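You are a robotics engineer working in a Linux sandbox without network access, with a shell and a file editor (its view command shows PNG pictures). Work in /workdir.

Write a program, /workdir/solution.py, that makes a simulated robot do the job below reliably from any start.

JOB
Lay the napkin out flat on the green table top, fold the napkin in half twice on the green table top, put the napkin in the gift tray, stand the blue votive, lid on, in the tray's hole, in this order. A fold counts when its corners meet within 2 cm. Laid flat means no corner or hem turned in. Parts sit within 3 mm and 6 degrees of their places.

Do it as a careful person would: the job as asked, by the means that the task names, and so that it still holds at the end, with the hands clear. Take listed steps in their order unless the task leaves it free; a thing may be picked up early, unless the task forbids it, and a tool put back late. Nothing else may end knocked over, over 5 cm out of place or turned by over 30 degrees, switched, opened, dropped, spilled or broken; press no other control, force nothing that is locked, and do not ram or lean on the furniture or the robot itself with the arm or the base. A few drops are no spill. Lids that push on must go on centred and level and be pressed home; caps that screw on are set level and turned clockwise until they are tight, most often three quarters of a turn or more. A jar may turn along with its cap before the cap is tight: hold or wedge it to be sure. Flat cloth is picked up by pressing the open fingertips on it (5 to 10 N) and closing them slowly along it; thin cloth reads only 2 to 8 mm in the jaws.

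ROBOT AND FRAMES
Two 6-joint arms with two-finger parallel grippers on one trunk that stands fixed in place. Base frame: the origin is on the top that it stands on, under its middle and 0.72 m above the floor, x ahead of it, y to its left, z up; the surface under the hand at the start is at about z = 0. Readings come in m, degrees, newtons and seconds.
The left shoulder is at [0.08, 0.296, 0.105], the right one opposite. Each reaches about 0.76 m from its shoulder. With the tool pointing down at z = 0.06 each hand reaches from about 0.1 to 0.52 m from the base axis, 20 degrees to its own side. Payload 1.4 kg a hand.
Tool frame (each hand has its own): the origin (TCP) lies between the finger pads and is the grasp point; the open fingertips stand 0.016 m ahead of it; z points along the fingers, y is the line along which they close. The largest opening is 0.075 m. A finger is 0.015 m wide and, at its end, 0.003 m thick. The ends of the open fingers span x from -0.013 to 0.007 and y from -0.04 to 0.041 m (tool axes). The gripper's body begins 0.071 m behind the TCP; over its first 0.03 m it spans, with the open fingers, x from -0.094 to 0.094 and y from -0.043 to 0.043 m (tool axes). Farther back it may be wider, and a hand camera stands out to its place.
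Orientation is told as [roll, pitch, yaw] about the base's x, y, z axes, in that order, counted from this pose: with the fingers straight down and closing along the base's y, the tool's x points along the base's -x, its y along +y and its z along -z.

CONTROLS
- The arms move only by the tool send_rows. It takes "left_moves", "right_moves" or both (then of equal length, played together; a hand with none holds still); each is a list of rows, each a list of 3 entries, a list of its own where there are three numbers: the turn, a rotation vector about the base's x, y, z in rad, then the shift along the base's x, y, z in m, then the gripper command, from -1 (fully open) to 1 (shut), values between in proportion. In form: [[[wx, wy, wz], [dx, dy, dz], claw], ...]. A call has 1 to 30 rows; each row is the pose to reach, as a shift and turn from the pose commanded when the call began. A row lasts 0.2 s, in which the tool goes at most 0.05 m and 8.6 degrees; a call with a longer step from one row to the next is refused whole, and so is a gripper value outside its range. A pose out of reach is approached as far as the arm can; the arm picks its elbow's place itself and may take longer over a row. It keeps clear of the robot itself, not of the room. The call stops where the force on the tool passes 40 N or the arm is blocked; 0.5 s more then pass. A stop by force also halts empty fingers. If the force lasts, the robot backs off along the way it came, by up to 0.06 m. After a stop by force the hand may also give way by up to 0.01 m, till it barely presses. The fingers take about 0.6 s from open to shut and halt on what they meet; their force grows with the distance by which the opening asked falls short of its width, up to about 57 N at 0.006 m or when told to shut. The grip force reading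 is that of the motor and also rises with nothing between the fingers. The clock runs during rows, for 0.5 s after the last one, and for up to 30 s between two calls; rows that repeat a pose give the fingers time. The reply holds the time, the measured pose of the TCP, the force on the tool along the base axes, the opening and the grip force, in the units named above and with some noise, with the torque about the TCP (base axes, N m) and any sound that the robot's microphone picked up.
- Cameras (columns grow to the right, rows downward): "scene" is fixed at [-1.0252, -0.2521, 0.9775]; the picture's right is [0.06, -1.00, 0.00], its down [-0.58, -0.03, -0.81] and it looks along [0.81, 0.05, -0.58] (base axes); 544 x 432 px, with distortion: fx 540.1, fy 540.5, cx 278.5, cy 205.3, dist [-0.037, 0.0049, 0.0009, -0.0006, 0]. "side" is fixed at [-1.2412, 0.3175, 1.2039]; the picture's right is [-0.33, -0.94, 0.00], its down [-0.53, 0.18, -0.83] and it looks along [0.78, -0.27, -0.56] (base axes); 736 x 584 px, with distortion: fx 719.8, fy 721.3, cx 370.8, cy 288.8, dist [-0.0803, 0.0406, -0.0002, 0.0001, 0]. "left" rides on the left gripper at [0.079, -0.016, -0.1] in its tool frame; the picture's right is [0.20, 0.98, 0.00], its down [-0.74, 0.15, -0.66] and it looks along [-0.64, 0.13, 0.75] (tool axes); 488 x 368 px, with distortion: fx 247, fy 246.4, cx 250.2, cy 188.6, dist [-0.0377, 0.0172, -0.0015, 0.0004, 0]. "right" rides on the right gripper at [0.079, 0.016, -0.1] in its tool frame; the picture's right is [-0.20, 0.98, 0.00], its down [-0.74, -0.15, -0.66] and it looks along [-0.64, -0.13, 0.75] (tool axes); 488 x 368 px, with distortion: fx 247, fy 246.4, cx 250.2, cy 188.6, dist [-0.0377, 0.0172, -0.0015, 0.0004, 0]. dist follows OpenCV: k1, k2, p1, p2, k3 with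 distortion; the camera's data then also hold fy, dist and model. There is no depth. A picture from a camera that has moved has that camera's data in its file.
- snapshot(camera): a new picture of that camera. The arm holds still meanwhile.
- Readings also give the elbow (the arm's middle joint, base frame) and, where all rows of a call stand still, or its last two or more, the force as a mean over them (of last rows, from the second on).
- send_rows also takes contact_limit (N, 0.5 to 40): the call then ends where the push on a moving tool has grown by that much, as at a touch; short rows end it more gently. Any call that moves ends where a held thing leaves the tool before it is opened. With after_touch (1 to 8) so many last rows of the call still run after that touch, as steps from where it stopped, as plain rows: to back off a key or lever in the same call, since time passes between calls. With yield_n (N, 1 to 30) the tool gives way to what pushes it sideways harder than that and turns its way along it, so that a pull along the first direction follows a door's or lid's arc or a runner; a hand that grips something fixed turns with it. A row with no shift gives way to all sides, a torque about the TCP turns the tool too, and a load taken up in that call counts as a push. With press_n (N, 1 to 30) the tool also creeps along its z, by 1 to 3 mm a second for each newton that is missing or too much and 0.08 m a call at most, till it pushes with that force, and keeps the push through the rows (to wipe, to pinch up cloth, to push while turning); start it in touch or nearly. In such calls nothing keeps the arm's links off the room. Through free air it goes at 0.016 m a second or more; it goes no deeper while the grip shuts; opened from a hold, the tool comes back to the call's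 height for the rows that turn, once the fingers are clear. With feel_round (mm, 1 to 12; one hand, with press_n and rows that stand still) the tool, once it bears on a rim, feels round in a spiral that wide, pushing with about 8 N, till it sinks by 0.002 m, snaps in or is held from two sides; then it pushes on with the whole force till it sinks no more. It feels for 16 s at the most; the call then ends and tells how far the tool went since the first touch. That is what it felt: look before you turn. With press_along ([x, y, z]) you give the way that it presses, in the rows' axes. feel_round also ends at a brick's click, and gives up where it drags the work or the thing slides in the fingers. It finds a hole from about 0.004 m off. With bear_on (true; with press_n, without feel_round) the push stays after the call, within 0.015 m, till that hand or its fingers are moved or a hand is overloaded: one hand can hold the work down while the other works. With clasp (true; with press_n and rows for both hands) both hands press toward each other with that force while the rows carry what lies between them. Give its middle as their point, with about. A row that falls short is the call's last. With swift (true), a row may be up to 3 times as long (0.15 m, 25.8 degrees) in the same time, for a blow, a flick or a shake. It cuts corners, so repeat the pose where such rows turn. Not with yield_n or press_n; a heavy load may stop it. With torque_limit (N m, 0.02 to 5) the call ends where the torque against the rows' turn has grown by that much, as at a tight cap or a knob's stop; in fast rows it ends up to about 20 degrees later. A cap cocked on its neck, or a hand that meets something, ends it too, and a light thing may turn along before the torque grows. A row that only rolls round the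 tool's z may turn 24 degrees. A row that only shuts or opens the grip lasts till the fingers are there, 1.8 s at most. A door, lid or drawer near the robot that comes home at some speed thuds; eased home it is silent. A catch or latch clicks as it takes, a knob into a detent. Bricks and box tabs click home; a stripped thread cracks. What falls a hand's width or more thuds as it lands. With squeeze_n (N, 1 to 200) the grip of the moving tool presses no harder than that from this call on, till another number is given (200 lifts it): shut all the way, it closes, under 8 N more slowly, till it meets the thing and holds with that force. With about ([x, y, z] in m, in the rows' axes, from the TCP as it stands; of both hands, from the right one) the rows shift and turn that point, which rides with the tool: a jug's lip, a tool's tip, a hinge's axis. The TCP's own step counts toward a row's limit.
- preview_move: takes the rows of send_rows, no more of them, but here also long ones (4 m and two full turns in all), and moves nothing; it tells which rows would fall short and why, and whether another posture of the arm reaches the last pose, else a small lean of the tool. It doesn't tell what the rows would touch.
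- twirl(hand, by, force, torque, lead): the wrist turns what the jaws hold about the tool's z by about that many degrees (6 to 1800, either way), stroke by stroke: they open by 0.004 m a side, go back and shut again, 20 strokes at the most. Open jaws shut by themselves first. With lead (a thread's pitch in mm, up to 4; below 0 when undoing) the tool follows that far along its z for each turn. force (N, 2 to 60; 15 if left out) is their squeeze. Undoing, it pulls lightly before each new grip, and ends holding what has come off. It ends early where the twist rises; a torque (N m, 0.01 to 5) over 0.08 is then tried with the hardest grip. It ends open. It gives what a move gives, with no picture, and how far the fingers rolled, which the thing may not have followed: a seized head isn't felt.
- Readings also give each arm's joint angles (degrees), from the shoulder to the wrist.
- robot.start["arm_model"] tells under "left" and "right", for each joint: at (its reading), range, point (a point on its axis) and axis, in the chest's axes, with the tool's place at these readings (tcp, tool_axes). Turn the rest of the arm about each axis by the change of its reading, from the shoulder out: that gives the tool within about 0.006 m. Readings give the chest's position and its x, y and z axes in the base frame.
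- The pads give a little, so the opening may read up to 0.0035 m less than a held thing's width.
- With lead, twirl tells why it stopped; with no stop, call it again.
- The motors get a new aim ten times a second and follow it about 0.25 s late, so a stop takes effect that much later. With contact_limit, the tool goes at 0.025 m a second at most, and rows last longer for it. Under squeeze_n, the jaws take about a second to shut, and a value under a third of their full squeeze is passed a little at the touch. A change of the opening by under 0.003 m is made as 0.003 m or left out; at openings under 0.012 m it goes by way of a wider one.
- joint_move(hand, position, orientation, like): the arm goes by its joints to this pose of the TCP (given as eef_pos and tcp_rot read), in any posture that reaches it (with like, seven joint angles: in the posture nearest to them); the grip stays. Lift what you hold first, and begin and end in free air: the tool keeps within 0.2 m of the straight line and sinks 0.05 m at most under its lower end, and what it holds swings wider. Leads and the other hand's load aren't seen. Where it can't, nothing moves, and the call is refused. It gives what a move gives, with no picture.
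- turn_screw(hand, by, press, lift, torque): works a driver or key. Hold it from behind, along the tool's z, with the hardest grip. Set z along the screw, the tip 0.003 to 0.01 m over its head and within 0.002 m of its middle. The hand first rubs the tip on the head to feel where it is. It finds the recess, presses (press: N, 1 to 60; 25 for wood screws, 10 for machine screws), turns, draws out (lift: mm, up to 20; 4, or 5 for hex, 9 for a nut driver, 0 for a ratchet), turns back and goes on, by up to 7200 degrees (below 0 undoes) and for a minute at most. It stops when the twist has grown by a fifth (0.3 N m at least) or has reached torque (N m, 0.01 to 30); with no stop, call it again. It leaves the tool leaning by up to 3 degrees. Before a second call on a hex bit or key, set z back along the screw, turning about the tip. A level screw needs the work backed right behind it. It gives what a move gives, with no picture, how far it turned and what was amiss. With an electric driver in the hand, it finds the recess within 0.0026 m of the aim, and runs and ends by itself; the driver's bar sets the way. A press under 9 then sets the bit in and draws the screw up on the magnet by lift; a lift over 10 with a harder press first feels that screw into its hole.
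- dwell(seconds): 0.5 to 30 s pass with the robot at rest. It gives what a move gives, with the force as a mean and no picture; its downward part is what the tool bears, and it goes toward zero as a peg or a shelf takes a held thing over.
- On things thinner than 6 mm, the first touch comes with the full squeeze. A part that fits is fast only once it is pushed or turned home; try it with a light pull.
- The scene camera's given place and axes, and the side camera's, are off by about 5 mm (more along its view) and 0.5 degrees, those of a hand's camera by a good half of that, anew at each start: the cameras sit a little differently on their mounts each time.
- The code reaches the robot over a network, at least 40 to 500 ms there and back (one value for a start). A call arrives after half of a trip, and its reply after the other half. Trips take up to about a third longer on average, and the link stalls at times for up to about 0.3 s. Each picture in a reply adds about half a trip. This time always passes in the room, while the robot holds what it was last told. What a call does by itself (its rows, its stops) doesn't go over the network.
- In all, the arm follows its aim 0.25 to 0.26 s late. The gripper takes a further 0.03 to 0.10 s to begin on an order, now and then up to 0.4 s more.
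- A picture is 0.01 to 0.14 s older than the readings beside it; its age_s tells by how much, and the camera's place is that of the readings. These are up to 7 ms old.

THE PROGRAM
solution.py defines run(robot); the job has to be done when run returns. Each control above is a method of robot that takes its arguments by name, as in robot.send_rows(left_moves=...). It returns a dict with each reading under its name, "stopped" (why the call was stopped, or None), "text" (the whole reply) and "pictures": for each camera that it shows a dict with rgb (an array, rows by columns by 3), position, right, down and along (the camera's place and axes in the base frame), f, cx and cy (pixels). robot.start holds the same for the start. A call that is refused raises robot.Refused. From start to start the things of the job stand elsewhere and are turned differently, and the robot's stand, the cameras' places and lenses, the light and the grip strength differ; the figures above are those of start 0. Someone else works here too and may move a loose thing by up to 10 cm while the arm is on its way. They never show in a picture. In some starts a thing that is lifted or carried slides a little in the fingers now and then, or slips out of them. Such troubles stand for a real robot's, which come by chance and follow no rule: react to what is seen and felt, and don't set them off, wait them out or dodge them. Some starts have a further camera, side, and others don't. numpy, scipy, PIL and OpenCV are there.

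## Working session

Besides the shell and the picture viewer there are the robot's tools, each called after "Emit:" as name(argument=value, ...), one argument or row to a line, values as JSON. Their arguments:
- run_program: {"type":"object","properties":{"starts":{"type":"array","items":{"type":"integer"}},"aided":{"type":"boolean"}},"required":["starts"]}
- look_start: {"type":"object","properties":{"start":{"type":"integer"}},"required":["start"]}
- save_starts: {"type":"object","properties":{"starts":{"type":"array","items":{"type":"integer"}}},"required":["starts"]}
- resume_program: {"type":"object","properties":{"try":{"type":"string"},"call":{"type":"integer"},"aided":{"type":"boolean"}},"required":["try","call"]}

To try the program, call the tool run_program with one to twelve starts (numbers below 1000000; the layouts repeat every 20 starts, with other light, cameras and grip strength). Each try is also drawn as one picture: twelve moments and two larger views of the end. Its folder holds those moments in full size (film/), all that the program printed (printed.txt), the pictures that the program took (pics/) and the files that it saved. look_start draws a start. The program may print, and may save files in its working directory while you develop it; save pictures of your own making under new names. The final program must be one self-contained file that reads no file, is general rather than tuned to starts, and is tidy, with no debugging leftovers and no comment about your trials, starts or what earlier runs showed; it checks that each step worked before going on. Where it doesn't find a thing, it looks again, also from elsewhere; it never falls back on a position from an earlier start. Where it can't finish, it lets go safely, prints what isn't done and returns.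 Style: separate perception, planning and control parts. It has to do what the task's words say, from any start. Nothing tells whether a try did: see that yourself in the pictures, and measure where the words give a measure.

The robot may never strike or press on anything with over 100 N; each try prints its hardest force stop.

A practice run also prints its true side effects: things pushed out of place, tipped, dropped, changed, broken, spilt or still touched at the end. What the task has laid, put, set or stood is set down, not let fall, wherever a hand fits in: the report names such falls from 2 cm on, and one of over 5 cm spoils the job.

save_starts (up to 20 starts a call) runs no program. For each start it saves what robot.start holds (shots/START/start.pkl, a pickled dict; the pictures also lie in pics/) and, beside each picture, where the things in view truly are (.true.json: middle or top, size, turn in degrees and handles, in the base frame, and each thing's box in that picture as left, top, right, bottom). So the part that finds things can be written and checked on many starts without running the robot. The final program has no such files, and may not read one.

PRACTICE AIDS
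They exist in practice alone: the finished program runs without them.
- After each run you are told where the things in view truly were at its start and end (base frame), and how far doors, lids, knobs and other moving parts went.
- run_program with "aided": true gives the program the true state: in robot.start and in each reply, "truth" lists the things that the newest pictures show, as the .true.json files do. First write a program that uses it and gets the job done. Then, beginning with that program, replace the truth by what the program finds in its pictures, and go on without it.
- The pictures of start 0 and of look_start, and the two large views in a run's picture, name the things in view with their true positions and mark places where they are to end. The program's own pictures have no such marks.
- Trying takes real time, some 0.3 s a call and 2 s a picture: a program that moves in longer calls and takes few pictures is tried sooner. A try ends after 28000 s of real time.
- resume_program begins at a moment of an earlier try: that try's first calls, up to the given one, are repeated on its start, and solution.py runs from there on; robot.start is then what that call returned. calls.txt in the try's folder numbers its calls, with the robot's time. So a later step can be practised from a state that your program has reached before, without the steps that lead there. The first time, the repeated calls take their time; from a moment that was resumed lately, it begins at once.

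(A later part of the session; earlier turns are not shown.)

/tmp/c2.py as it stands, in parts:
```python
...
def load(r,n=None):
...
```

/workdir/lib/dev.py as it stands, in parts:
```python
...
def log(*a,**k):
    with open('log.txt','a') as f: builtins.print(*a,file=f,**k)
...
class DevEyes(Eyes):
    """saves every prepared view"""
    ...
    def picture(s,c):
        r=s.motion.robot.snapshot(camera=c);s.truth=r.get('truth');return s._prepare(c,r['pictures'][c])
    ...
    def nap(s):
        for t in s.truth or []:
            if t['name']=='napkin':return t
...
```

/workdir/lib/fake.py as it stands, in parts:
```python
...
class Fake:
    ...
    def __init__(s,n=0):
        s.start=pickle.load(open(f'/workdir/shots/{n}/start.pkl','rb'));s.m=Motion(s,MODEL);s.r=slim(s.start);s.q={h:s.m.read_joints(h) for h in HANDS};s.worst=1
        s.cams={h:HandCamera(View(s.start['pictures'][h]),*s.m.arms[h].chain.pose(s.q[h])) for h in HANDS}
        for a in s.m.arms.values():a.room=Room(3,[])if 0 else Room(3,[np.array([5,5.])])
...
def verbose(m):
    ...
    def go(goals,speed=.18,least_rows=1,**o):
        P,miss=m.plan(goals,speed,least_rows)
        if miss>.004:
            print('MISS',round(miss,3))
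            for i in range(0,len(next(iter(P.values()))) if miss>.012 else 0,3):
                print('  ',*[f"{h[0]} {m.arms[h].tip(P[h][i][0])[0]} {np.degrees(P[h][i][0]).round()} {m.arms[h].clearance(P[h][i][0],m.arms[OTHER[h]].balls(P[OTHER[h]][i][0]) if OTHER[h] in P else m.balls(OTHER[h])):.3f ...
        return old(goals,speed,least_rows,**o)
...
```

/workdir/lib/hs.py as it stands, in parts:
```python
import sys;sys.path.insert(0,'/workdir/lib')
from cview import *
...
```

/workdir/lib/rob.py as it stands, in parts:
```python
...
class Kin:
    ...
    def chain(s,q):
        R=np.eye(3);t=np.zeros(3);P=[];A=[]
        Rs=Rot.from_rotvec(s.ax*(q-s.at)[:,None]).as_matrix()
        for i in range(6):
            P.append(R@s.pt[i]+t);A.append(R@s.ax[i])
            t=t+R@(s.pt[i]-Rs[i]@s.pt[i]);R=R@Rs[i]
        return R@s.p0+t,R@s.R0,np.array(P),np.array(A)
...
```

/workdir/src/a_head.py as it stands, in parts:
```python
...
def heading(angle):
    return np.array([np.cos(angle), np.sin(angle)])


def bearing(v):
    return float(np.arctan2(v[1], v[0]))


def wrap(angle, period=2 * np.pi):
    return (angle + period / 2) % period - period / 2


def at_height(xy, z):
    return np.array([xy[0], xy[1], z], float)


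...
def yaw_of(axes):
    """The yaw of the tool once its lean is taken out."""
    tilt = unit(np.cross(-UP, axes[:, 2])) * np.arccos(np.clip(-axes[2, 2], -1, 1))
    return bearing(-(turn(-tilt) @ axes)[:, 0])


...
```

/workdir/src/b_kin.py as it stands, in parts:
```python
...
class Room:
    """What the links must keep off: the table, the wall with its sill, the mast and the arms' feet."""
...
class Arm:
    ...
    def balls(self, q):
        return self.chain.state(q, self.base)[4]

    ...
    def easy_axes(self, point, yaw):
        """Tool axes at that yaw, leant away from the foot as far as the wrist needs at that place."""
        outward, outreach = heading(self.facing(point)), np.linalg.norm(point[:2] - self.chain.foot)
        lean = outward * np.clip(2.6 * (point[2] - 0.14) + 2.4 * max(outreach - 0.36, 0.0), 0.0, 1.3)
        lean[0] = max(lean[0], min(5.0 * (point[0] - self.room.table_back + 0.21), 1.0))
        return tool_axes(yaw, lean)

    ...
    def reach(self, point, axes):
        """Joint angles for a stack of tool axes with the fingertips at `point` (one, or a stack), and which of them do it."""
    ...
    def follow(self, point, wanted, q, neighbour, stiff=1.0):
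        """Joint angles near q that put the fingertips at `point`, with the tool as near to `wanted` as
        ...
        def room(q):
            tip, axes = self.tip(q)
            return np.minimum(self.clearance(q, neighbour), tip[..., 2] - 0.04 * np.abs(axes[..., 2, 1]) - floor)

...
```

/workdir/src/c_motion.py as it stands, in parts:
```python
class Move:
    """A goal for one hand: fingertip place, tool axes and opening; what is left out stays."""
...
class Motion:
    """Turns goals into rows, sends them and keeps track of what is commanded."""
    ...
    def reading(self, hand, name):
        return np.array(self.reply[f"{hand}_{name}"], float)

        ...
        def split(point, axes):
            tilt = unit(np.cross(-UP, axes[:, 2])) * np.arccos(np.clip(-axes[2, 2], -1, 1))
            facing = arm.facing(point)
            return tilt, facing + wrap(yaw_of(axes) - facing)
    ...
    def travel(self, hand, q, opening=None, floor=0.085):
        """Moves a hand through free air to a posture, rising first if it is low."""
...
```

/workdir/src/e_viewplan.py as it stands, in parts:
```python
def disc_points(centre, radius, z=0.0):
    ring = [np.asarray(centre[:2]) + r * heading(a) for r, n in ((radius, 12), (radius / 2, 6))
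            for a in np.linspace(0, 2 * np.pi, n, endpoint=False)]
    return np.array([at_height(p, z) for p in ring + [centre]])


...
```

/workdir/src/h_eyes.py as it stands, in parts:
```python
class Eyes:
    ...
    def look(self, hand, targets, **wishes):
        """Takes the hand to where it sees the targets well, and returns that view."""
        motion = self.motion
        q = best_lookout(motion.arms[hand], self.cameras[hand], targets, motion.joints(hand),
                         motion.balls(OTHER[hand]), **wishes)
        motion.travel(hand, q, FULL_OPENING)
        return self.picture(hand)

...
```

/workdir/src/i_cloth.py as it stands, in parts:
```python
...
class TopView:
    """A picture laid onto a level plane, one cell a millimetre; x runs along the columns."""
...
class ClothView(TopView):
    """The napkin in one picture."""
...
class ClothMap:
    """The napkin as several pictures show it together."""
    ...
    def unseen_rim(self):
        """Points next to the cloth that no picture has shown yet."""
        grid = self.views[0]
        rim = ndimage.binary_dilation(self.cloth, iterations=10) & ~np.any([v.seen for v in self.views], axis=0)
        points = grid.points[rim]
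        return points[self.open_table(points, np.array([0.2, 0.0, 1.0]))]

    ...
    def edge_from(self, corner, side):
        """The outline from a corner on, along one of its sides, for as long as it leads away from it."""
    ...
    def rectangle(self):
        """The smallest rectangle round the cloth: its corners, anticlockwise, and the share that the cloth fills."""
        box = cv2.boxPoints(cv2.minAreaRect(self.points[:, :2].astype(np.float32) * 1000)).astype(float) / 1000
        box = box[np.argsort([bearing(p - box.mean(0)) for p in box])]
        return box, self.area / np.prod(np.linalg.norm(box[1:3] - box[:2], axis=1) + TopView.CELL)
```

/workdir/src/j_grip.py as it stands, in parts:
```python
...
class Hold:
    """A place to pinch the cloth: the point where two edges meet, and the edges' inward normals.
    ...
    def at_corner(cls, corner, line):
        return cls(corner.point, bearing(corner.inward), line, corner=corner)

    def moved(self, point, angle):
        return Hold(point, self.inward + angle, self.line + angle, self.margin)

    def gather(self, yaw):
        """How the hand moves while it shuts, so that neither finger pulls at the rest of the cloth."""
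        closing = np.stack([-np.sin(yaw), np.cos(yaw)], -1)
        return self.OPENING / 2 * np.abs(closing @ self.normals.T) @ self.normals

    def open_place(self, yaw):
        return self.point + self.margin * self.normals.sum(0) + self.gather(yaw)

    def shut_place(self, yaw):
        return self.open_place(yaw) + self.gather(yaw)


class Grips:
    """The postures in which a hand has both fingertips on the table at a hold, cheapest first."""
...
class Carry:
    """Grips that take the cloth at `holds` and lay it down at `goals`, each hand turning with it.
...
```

```bash
cd /workdir && cat > src/k_flatplan.py <<'E'
NEAR_EDGE, FAR_EDGE = 0.064, 0.366       # the flat napkin's edges, between the mast and the sill


class Spread:
    """Two holds on one edge, the cloth lying to the left of the way from the first to the second. They are
    surely `width` apart on the cloth, and at most `widest`. `promise` tells how much spreading them will do."""

    def __init__(self, first, second, width, widest, promise):
        self.first, self.second, self.width, self.widest, self.promise = first, second, width, widest, promise
        self.carry = self.edge = None

    def plan(self, arms):
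        """Chooses the hands, and with them whether the held edge is laid down near or far."""
        line = bearing(self.second.point - self.first.point)
        for hands, edge, laid_line in ((HANDS, NEAR_EDGE, -np.pi / 2), (HANDS[::-1], FAR_EDGE, np.pi / 2)):
            swing = wrap(laid_line - line)
            if abs(swing) < np.radians(115):
                holds = dict(zip(hands, (self.first, self.second)))
                goals = {h: hold.moved([edge, SIGN[h] * self.widest / 2], swing + wrap(line + back - hold.line))
                         for (h, hold), back in zip(holds.items(), (0.0, np.pi))}
                carry = Carry(arms, holds, goals)
                if np.isfinite(carry.cost) and (self.carry is None or carry.cost < self.carry.cost):
                    self.carry, self.edge = carry, edge
        return self.promise / (1 + 0.03 * self.carry.cost) if self.carry else 0.0


def corner_pair_spreads(napkin, corners):
    """Spreads by two corners that may be neighbours."""
    for a, b in itertools.permutations(corners, 2):
        apart = np.linalg.norm(b.point - a.point)
        if not 0.1 < apart < SIDE + 0.015:
            continue
        edge = napkin.edge_from(a, 0)
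        off = np.linalg.norm(edge - b.point, axis=1)
        traced = np.argmin(off) * TopView.CELL if len(edge) and off.min() < 0.01 else None
        stripes_agree = (a.hemmed_side, b.hemmed_side) == ((0, 1) if a.hem == b.hem else (1, 0))
        line = bearing(b.point - a.point)
        lines = bearing(a.sides[0]), bearing(b.sides[1])
        askew = max(abs(wrap(lines[0] - line)), abs(wrap(lines[1] - line - np.pi)))
        if askew > np.radians(100) or not (stripes_agree or traced):
            continue
        whole = traced is not None and traced > SIDE - 0.02
        promise = (a.score * b.score) ** 0.3 * (1.5 if whole else 0.9) * (1.0 if stripes_agree else 0.55)
        width = SIDE if whole and stripes_agree else min(apart, SIDE)
        yield Spread(Hold.at_corner(a, lines[0]), Hold.at_corner(b, lines[1]), width, SIDE, promise / (1 + 0.15 * askew))


def edge_spreads(napkin, corners):
    """Spreads by a corner and a place farther along one of its edges: they bare the edge on its other side."""
    for corner, side in itertools.product(corners, (0, 1)):
        edge = napkin.edge_from(corner, side)
        distance = np.linalg.norm(edge - corner.point, axis=1)
        for width in (0.15, 0.185, 0.22, 0.26):
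            i = np.argmax(distance > width) if len(edge) else 0
            if not 20 < i < len(edge) - 5:
                break
            line, tangent = bearing(edge[i] - corner.point), bearing(edge[i + 5] - edge[i - 20])
            sense = 1 - 2 * side
            bend = sense * wrap(line - bearing(corner.sides[side]))
            if np.radians(-15) < bend < np.radians(36):
                holds = Hold.at_corner(corner, line), Hold(edge[i], tangent + sense * 0.75 * np.pi, line + np.pi, 0.014)
                promise = corner.score ** 0.6 * (0.55 + width) * (1 - (bend / np.radians(48)) ** 2)
                yield Spread(*holds[::sense], width, width, promise)


def best_spread(napkin, arms, least_promise):
    corners = [c for c in napkin.corners() if c.score > 0.2][:6]
    spreads = sorted([*corner_pair_spreads(napkin, corners), *edge_spreads(napkin, corners)], key=lambda s: -s.promise)
    best, best_worth = None, least_promise
    for spread in spreads[:10]:
        if spread.promise > best_worth:
            worth = spread.plan(arms)
            if worth > best_worth:
                best, best_worth = spread, worth
    return best


def best_streak(napkin, arms, tried):
    """The hand, hold and posture for picking the cloth up by one pointed place, not one that was `tried`."""
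    options = []
    for corner in napkin.corners()[:6]:
        hold = Hold.at_corner(corner, bearing(corner.inward))
        stale = sum(np.linalg.norm(corner.point - point) < 0.02 for point in tried)
        for hand, arm in arms.items():
            grips = Grips(arm, hold, YAWS)
            if len(grips.q):
                options.append((0.05 * grips.costs[0] + stale - corner.score, hand, hold, grips.q[0]))
    return min(options, key=lambda option: option[0])[1:] if options else None
E
cat > src/m_hands.py <<'E'
class Hands:
    """What the hands do with cloth."""

    PINCH_PRESS, RELEASE_PRESS = 6, 3
    THINNEST = 0.0004

    def __init__(self, motion, eyes):
        self.motion, self.eyes = motion, eyes

    def park(self, hand):
        motion, arm = self.motion, self.motion.arms[hand]
        point = at_height(arm.chain.foot + [0.14, SIGN[hand] * 0.12], 0.16)
        if np.linalg.norm(motion.aim(hand)[0] - point) > 0.01:
            motion.travel(hand, arm.reach(point, arm.easy_axes(point, arm.facing(point))[None])[0][0], FULL_OPENING)

    def holds_cloth(self, hand):
        return self.THINNEST < self.motion.reading(hand, "opening") < 0.02

    def hover(self, hand, q, height=0.085):
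        """Brings the open hand above where it is in posture q."""
        motion, arm = self.motion, self.motion.arms[hand]
        point, axes = arm.tip(q)
        above, miss = arm.follow(point + UP * height, axes, q, motion.balls(OTHER[hand]))
        return miss < 0.02 and not motion.travel(hand, above, FULL_OPENING, floor=height - 0.01)

    def look_again(self, hand, hold):
        """The hold as the hand sees it from close by; None if the cloth is no longer there."""
        view = ClothView(self.eyes.picture(hand), hold.point, 0.08, self.eyes.open_table)
        near = [c for c in view.corners() if np.linalg.norm(c.point - hold.point) < 0.025] if hold.corner else []
        if near:
            corner = min(near, key=lambda c: np.linalg.norm(c.point - hold.point) - 0.02 * c.score)
            return Hold(corner.point, hold.inward, hold.line, hold.margin, corner)
        return None if view.at(view.table, [hold.point + 0.035 * heading(hold.inward)])[0] > 0.5 else hold

    def touch_down(self, places):
        self.motion.go({h: Move(at_height(p, -0.008)) for h, p in places.items()}, speed=0.025, contact_limit=4)

    def press(self, moves, force):
        """Plays the moves of fingers that stand on the table, keeping up their push."""
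        self.motion.go({h: [Move(opening=self.motion.opening[h]), *m] for h, m in moves.items()},
                       least_rows=3, rest=1, press_n=force, press_along=[0, 0, -1])

    def pinch(self, hand, hold, q):
        """Pinches up the cloth; returns the hold as it was taken, or None."""
        motion, axes = self.motion, self.motion.arms[hand].tip(q)[1]
        hold = self.look_again(hand, hold) if self.hover(hand, q) else None
        if hold is None:
            return None
        yaw = yaw_of(axes)
        start, end = hold.open_place(yaw), hold.shut_place(yaw)
        motion.go({hand: [Move(at_height(start, 0.045), axes, Hold.OPENING), Move(at_height(start, 0.009))]}, speed=0.12)
        self.touch_down({hand: start})
        z = motion.aim(hand)[0][2]
        self.press({hand: [Move(at_height((start + end) / 2, z), opening=Hold.OPENING / 2), Move(at_height(end, z), opening=0.0)]},
                   self.PINCH_PRESS)
        return hold if self.holds_cloth(hand) else None

    def unpinch(self, shifts):
        """Sets the shut fingers on the table and opens them there while the hands shift, which smooths the pinch out."""
        motion = self.motion
        self.touch_down({h: motion.aim(h)[0] for h in shifts})
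        self.press({h: [Move(motion.aim(h)[0] + at_height(shift, 0.0) * share, opening=(Hold.OPENING + 0.004) * share)
                        for share in (0.5, 1.0)] for h, shift in shifts.items()}, self.RELEASE_PRESS)
        motion.go({h: Move(motion.aim(h)[0] + UP * 0.06) for h in shifts}, speed=0.12)

    def put_down(self):
        """Lowers whatever the hands hold to the table and lets go."""
        motion = self.motion
        for hand in HANDS:
            if motion.opening[hand] < 0.02:
                point, axes = motion.aim(hand)
                low = np.array([np.clip(point[0], 0.13, 0.3), point[1], 0.01])
                if self.holds_cloth(hand):
                    motion.go({hand: Move(low, motion.arms[hand].easy_axes(low, yaw_of(axes)))})
                motion.go({hand: Move(opening=Hold.OPENING)}, least_rows=3)
                motion.go({hand: Move(motion.aim(hand)[0] + UP * 0.05)})

    def easy_move(self, hand, point, yaw):
        """A move to the point with a yaw as near to that one as the wrist allows."""
        arm, point = self.motion.arms[hand], np.array(point, float)
        facing = arm.facing(point)
        return Move(point, arm.easy_axes(point, facing + np.clip(wrap(yaw - facing), -1.8, 1.8)))

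    def streak(self, hand, hold, q):
        """Hangs the cloth from one pinch and draws it out along the table."""
        self.park(OTHER[hand])
        if self.pinch(hand, hold, q):
            motion, sign = self.motion, SIGN[hand]
            point, axes = motion.aim(hand)
            yaw = yaw_of(axes) - sign * np.pi / 2 - hold.inward
            way = [(-0.12, 0.46), (-0.08, 0.39), (0.1, 0.2), (0.27, 0.04), (0.32, 0.007)]
            moves = [self.easy_move(hand, [0.22, sign * y, z], yaw) for y, z in way]
            lift = self.easy_move(hand, at_height(point, 0.12), yaw_of(axes))
            if not (motion.go({hand: [lift, moves[0]]}, speed=0.22, rest=1) or motion.go({hand: moves[1:]}, speed=0.22)):
                self.unpinch({hand: np.zeros(2)})
                return True
        self.put_down()
        return False

    def pinch_both(self, carry):
        """Pinches at both holds, first with the hand that is out."""
        first = min(HANDS, key=lambda h: abs(self.motion.aim(h)[0][1]))
        self.park(OTHER[first])
        return all(self.pinch(h, carry.holds[h], carry.take[h]) for h in (first, OTHER[first]))

    def spread(self, spread):
        """Hangs the cloth from two pinches, draws it taut and lays it down."""
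        if self.pinch_both(spread.carry) and self._hang_and_lay(spread):
            self.unpinch({h: -1.15 * goal.gather(yaw_of(spread.carry.lay[h])) for h, goal in spread.carry.goals.items()})
            return True
        self.put_down()
        return False

    def _hang_and_lay(self, spread):
        motion, carry = self.motion, spread.carry
        points, yaws = ({h: part(motion.aim(h)) for h in HANDS} for part in (lambda a: a[0], lambda a: yaw_of(a[1])))
        ends = {h: carry.goals[h].shut_place(yaw_of(carry.lay[h])) for h in HANDS}
        turns = {h: carry.goals[h].inward - carry.holds[h].inward for h in HANDS}
        line, middle = (points["left"] - points["right"])[:2], (points["left"] + points["right"])[:2] / 2
        widest = ends["left"][1] - ends["right"][1] - 0.004
        gap = widest - (spread.widest - spread.width)
        hang = np.array([0.375 if spread.edge == NEAR_EDGE else 0.068, 0.0])
        height = 0.32 if spread.widest == SIDE else 0.36

        def both(centre, z, gap, done=1.0):
            across = gap / 2 * heading(np.pi / 2 + (1 - done) * wrap(bearing(line) - np.pi / 2))
            return {h: self.easy_move(h, at_height(centre + SIGN[h] * across, z), yaws[h] + done * turns[h]) for h in HANDS}

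        def through(*stages, **options):
            return motion.go({h: [stage[h] for stage in stages] for h in HANDS}, **options)

        first_gap, over = min(np.linalg.norm(line), gap), np.array([0.21, 0.0])
        if through({h: Move(points[h] + UP * 0.04) for h in HANDS}, both((2 * middle + over) / 3, 0.15, first_gap, 0.35),
                   both((middle + 2 * over) / 3, 0.25, (first_gap + gap) / 2, 0.7), both(over, height, gap), speed=0.2):
            return False
        if gap < widest - 0.002:
            through(both(over, height, widest), contact_limit=6)
            gap = min(motion.tip("left")[0][1] - motion.tip("right")[0][1] - 0.008, widest)
        ends = {h: np.array([ends[h][0], SIGN[h] * gap / 2]) for h in HANDS}
        start = both(hang, height, gap)
        return not (through(start, speed=0.15, rest=3) or through(
            {h: Move(at_height(start[h].point, 0.3)) for h in HANDS},
            {h: Move(at_height(0.95 * ends[h] + 0.05 * start[h].point[:2], 0.022), carry.lay[h]) for h in HANDS},
            {h: Move(at_height(ends[h], 0.008)) for h in HANDS}, speed=0.2))
E
cat > src/p_job.py <<'E'
class Job:
    """The steps of the job, each checked by looking."""

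    def __init__(self, motion, eyes):
        self.motion, self.eyes = motion, eyes
        self.hands = Hands(motion, eyes)

    def survey(self, targets, least_views=1):
        """Looks at the napkin until its whole outline has been seen."""
        napkin = ClothMap([0.2, 0.0], 0.4, self.eyes.open_table)
        hand = min(HANDS, key=lambda h: abs(self.motion.aim(h)[0][1] - targets[:, 1].mean()))
        for count in range(1, 5):
            self.hands.park(OTHER[hand])
            napkin.add(self.eyes.look(hand, targets))
            rim = napkin.unseen_rim()
            if napkin.area < 0.004:
                targets = disc_points([0.2, SIGN[hand] * 0.15], 0.25)
            elif len(rim) >= 60:
                targets = np.vstack([napkin.points[::len(napkin.points) // 8], rim[::len(rim) // 24]])
            elif count >= least_views:
                break
            if count < least_views or napkin.area < 0.004 or targets[:, 1].mean() * SIGN[hand] < -0.12:
                hand = OTHER[hand]
        return napkin

    @staticmethod
    def lies_flat(napkin):
        box, filled = napkin.rectangle()
        sides = np.linalg.norm(box - np.roll(box, 1, 0), axis=1)
        corners = [c.point for c in napkin.corners() if c.score > 0.35]
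        return (filled > 0.93 and np.all(np.abs(sides - SIDE) < 0.014) and len(corners) >= 4
                and cdist(box, corners).min(1).max() < 0.016)

    def flatten(self):
        scene = ClothView(self.eyes.scene, [0.2, 0.0], 0.4, self.eyes.open_table, z=0.02)
        napkin = self.survey(disc_points(scene.points[scene.cloth].mean(0), 0.15), least_views=2)
        tried = []
        for _ in range(self.ROUNDS):
            if self.lies_flat(napkin):
                return napkin
            spread = best_spread(napkin, self.motion.arms, 0.25)
            if spread:
                self.hands.spread(spread)
                targets = disc_points([0.21, 0.0], 0.19)
            else:
                hand, hold, q = best_streak(napkin, self.motion.arms, tried)
                tried = [] if self.hands.streak(hand, hold, q) else tried + [hold.point]
                targets = np.vstack([disc_points([0.22, SIGN[hand] * y], 0.1) for y in (0.0, 0.2)])
            napkin = self.survey(targets)
        return napkin
    ROUNDS = 4
E
cat > lib/exp.py <<'E'
"""development wrappers: logging of every step"""
from dev import *
import dev
L,Rr=HANDS
class Spy:
    def __init__(s,rb): s.rb=rb;s.start=rb.start;s.Refused=rb.Refused
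    def __getattr__(s,k):
        f=getattr(s.rb,k)
        def g(**o):
            r=f(**o)
            st=r.get('stopped');short=[l for l in r.get('text','').split('\n') if 'short' in l or 'keep' in l or 'sound' in l.lower()]
            if (st and 'contact_limit' not in o) or short: log('   !',k,r.get('clock'),(st or '')[:160],[x[:200] for x in short])
            return r
        return g
def wrapm(obj,name,after,before=None):
    f=getattr(obj,name)
    def g(*a,**k):
        if before:before(*a,**k)
        r=f(*a,**k);after(r,*a,**k);return r
    setattr(obj,name,g)
def setup(robot,resume=None):
    st=robot.start;m=Motion(Spy(robot),MODEL)
    if st['clock']>0:
        K=pickle.load(open(f'/workdir/runs/{resume}/calib.pkl','rb'))
        for h in HANDS:
            o=m.reply[h+'_opening'];m.opening[h]=0 if o<.012 else o
        e=DevEyes.__new__(DevEyes);e.motion=m;e.shots=[];e.tag='';e.truth=st.get('truth');e.tints,room,e.calibration=K
        e.cameras=e.calibration.cameras;e.room=Room(room.table_back,[a.chain.foot for a in m.arms.values()])
        for h,a in e.calibration.arms.items():m.arms[h].offset,m.arms[h].base,m.arms[h].room=a.offset,a.base,e.room
        e.calibration.arms=m.arms
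    else: e=DevEyes(m,st)
    J=Job(m,e);H=J.hands;n=[0];clock=lambda:m.reply['clock']
    def pre(*a,**k): e.tag=f's{n[0]}';n[0]+=1
    def sv(M,*a,**k):
        pickle.dump((e.tints,e.room,e.calibration),open('calib.pkl','wb'));T=e.nap();cs=M.corners();out=[]
        for c in cs:
            t=None
            if T:
                P=np.array(T['own_corners']);G=c.eye+(P-c.eye)*((c.eye[2]-.001)/(c.eye[2]-P[:,2:]));d=np.linalg.norm(G[:,:2]-c.point,axis=1)
                if d.min()<.012:t=int(d.argmin())
            if c.score>.2 or t is not None:out.append(f"{c.score:.2f}{'W' if c.hem else 'O'}{c.hemmed_side}:{t}")
        box,fill=M.rectangle() if M.area>.004 else (np.zeros((4,2)),0)
        log('SURVEY',e.tag,clock(),'views',len(M.views),'area %.2f fill %.2f'%(M.area/.09,fill),np.linalg.norm(box[1:3]-box[:2],axis=1),T and T['lies_open'],*out);e.tag='close'
    wrapm(J,'survey',sv,pre)
    wrapm(H,'look_again',lambda r,h,hold:log('   close',h,r and (1000*(r.point-hold.point)).round(1),r and r.corner and round(r.corner.score,2)))
    wrapm(H,'touch_down',lambda r,P:log('   touch',{h:(1000*m.tip(h)[0][2]).round(1).item() for h in P}))
    def pl(r,h,hold,q):
        ax=m.arms[h].tip(q)[1];log('  pinch',h,clock(),hold.point,'lean %.0f rel %.0f'%(np.degrees(np.arcsin(ax[2,0])),np.degrees(wrap(yaw_of(ax)+np.pi/2-hold.inward,np.pi))),'tip',m.tip(h)[0],m.reply[h+'_opening'],'OK' if r else 'FAIL')
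    wrapm(H,'pinch',pl)
    wrapm(H,'spread',lambda r,s:log(' spread done',r,clock()),lambda s:log('SPREAD promise %.2f width %.3f-%.3f edge %.2f cost %.2f'%(s.promise,s.width,s.widest,s.edge,s.carry.cost)))
    wrapm(H,'streak',lambda r,*a:log(' streak done',r,clock()),lambda h,hold,q:log('STREAK',h,round(hold.corner.score,2)))
    def gl(r,goals,*a,**k):
        if r and 'contact_limit' not in k:log('   go:',r[:60],{h:m.aim(h)[0] for h in goals})
        if k.get('contact_limit')==6:log('   stretch',bool(r),m.tip(L)[0]-m.tip(Rr)[0],m.reply['left_force'],m.reply['right_force'])
    wrapm(m,'go',gl);wrapm(m,'travel',lambda r,h,*a,**k:r and log('   travel:',h,r[:60]))
    return J
E
cat > solution.py <<'E'
import sys; sys.path.insert(0,'/workdir/lib')
from exp import *
def run(robot):
    J=setup(robot);M=J.flatten();log('FLAT',J.lies_flat(M))
E
cat > /tmp/w/t.py <<'E'
import sys; sys.path[:0]=['/workdir/lib','/workdir']
from fake import *; from exp import *
import os
if os.path.exists('log.txt'):os.remove('log.txt')
rb=Fake();J=setup(rb);m=J.motion;t=time.time();verbose(m)
M=J.survey(disc_points([.22,0],.2),2);log(J.lies_flat(M));cs=M.corners()
for s in [*corner_pair_spreads(M,cs),*list(edge_spreads(M,cs))[::4]]:
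    t0=time.time();w=s.plan(m.arms);log('plan',s.first.point,s.second.point,round(w,2),round(time.time()-t0,2))
    if w: J.hands.spread(s);J.hands.park(L)
J.hands.streak(*best_streak(M,m.arms,[]))
log(time.time()-t,m.reply['clock'])
E
cd /tmp/w; python t.py | cut -c1-170 | head -40; grep -v 'close\|touch' log.txt | cut -c1-150
```

```text
MISS 0.006
MISS 0.008
SURVEY s0 15.7 views 2 area 1.00 fill 0.96 [0.304 0.306] None 0.99O0:None 0.97W0:None 0.97O1:None 0.78W1:None
True
plan [ 0.349 -0.154] [0.353 0.147] 0.77 0.08
SPREAD promise 0.89 width 0.300-0.300 edge 0.37 cost 5.09
  pinch right 27.5 [ 0.349 -0.154] lean -38 rel -45 tip [ 0.34  -0.104  0.001] 0.0015 OK
  pinch left 36.5 [0.353 0.147] lean -38 rel 45 tip [0.34  0.105 0.001] 0.0015 OK
 spread done True 50.1
plan [0.054 0.149] [ 0.05  -0.157] 1.36 0.11
SPREAD promise 1.37 width 0.300-0.300 edge 0.06 cost 0.24
  pinch right 64.8 [ 0.05  -0.157] lean -8 rel -0 tip [ 0.089 -0.116  0.001] 0.0015 OK
  pinch left 73.6 [0.054 0.149] lean -0 rel -59 tip [0.07  0.105 0.   ] 0.0015 OK
 spread done True 88.0
plan [0.353 0.147] [0.054 0.149] 1.39 0.18
SPREAD promise 1.47 width 0.300-0.300 edge 0.06 cost 1.91
  pinch right 101.3 [0.054 0.149] lean -24 rel -29 tip [0.074 0.101 0.001] 0.0015 OK
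  pinch left 112.5 [0.353 0.147] lean 24 rel -75 tip [0.313 0.118 0.001] 0.0015 OK
 spread done True 130.7
plan [ 0.05  -0.157] [ 0.349 -0.154] 1.31 0.2
SPREAD promise 1.38 width 0.300-0.300 edge 0.06 cost 1.57
  pinch right 142.0 [ 0.349 -0.154] lean 16 rel 75 tip [ 0.314 -0.123  0.001] 0.0015 OK
   travel: left no way
  pinch left 142.0 [ 0.05  -0.157] lean -24 rel 30 tip [0.2  0.42 0.16] 0.075 FAIL
 spread done False 145.7
plan [ 0.349 -0.154] [ 0.35  -0.003] 0.59 0.08
SPREAD promise 0.69 width 0.150-0.150 edge 0.37 cost 6.16
  pinch right 155.9 [ 0.349 -0.154] lean -31 rel -45 tip [ 0.345 -0.105  0.001] 0.0015 OK
  pinch left 166.1 [ 0.35  -0.003] lean -45 rel -16 tip [ 0.305 -0.035  0.001] 0.0015 OK
 spread done True 182.1
plan [ 0.089 -0.153] [ 0.349 -0.154] 0.76 0.18
SPREAD promise 0.80 width 0.260-0.260 edge 0.06 cost 1.89
  pinch right 195.0 [ 0.349 -0.154] lean -31 rel 0 tip [ 0.321 -0.116  0.   ] 0.0015 OK
  pinch left 205.0 [ 0.089 -0.153] lean -8 rel 12 tip [ 0.12  -0.107  0.001] 0.0015 OK
 spread done True 221.4
plan [0.054 0.149] [ 0.051 -0.112] 0.78 0.1
SPREAD promise 0.80 width 0.260-0.260 edge 0.06 cost 0.69
  pinch right 237.9 [ 0.051 -0.112] lean -16 rel -0 tip [ 0.09  -0.072  0.001] 0.0015 OK
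  pinch left 246.5 [0.054 0.149] lean 8 rel -44 tip [0.063 0.103 0.   ] 0.0015 OK
 spread done True 261.1
plan [0.314 0.141] [0.054 0.149] 0.77 0.19
SPREAD promise 0.80 width 0.260-0.260 edge 0.06 cost 1.02
  pinch right 274.2 [0.054 0.149] lean 8 rel -29 tip [0.076 0.102 0.001] 0.0015 OK
  pinch left 285.2 [0.314 0.141] lean -8 rel -72 tip [0.275 0.102 0.001] 0.0015 OK
 spread done True 301.0
plan [0.353 0.147] [0.093 0.144] 0.75 0.18
SPREAD promise 0.80 width 0.260-0.260 edge 0.06 cost 2.25
  pinch right 313.1 [0.093 0.144] lean -8 rel -0 tip [0.132 0.105 0.001] 0.0015 OK
  pinch left 322.5 [0.353 0.147] lean -31 rel 15 tip [0.327 0.111 0.001] 0.0015 OK
 spread done True 339.1
plan [ 0.05  -0.157] [ 0.311 -0.155] 0.67 0.2
SPREAD promise 0.69 width 0.260-0.260 edge 0.06 cost 1.11
  pinch right 350.6 [ 0.311 -0.155] lean -8 rel 26 tip [ 0.261 -0.133  0.001] 0.0015 OK
  pinch left 362.0 [ 0.05  -0.157] lean 8 rel 30 tip [ 0.073 -0.103  0.   ] 0.0015 OK
 spread done True 377.4
plan [0.054 0.103] [ 0.05  -0.157] 0.68 0.09
SPREAD promise 0.69 width 0.260-0.260 edge 0.06 cost 0.75
  pinch right 389.5 [ 0.05  -0.157] lean 8 rel 30 tip [ 0.076 -0.107  0.001] 0.0015 OK
  pinch left 400.7 [0.054 0.103] lean -16 rel 0 tip [0.093 0.064 0.001] 0.0015 OK
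 spread done True 414.9
STREAK left 0.97
  pinch left 432.3 [0.054 0.149] lean -0 rel -59 tip [0.073 0.106 0.001] 0.0015 OK
 streak done True 446.6
13.684509038925171 446.6
```

```bash
cd /workdir && ls && wc -l src/* lib/*.py && cat solution.py
```

```text
data
lib
pics
runs
shots
solution.py
src
start0
view
   65 src/a_head.py
  240 src/b_kin.py
  150 src/c_motion.py
   82 src/d_camera.py
   46 src/e_viewplan.py
  106 src/f_colour.py
  122 src/g_calib.py
   56 src/h_eyes.py
  176 src/i_cloth.py
  101 src/j_grip.py
   88 src/k_flatplan.py
  144 src/m_hands.py
   51 src/p_job.py
   28 lib/cam.py
   22 lib/cview.py
   38 lib/dev.py
   22 lib/draw.py
   56 lib/exp.py
   40 lib/fake.py
    7 lib/hs.py
   51 lib/posefit.py
   78 lib/rob.py
   17 lib/show.py
   19 lib/sv.py
 1805 total
import sys; sys.path.insert(0,'/workdir/lib')
from exp import *
def run(robot):
    J=setup(robot);M=J.flatten();log('FLAT',J.lies_flat(M))
```

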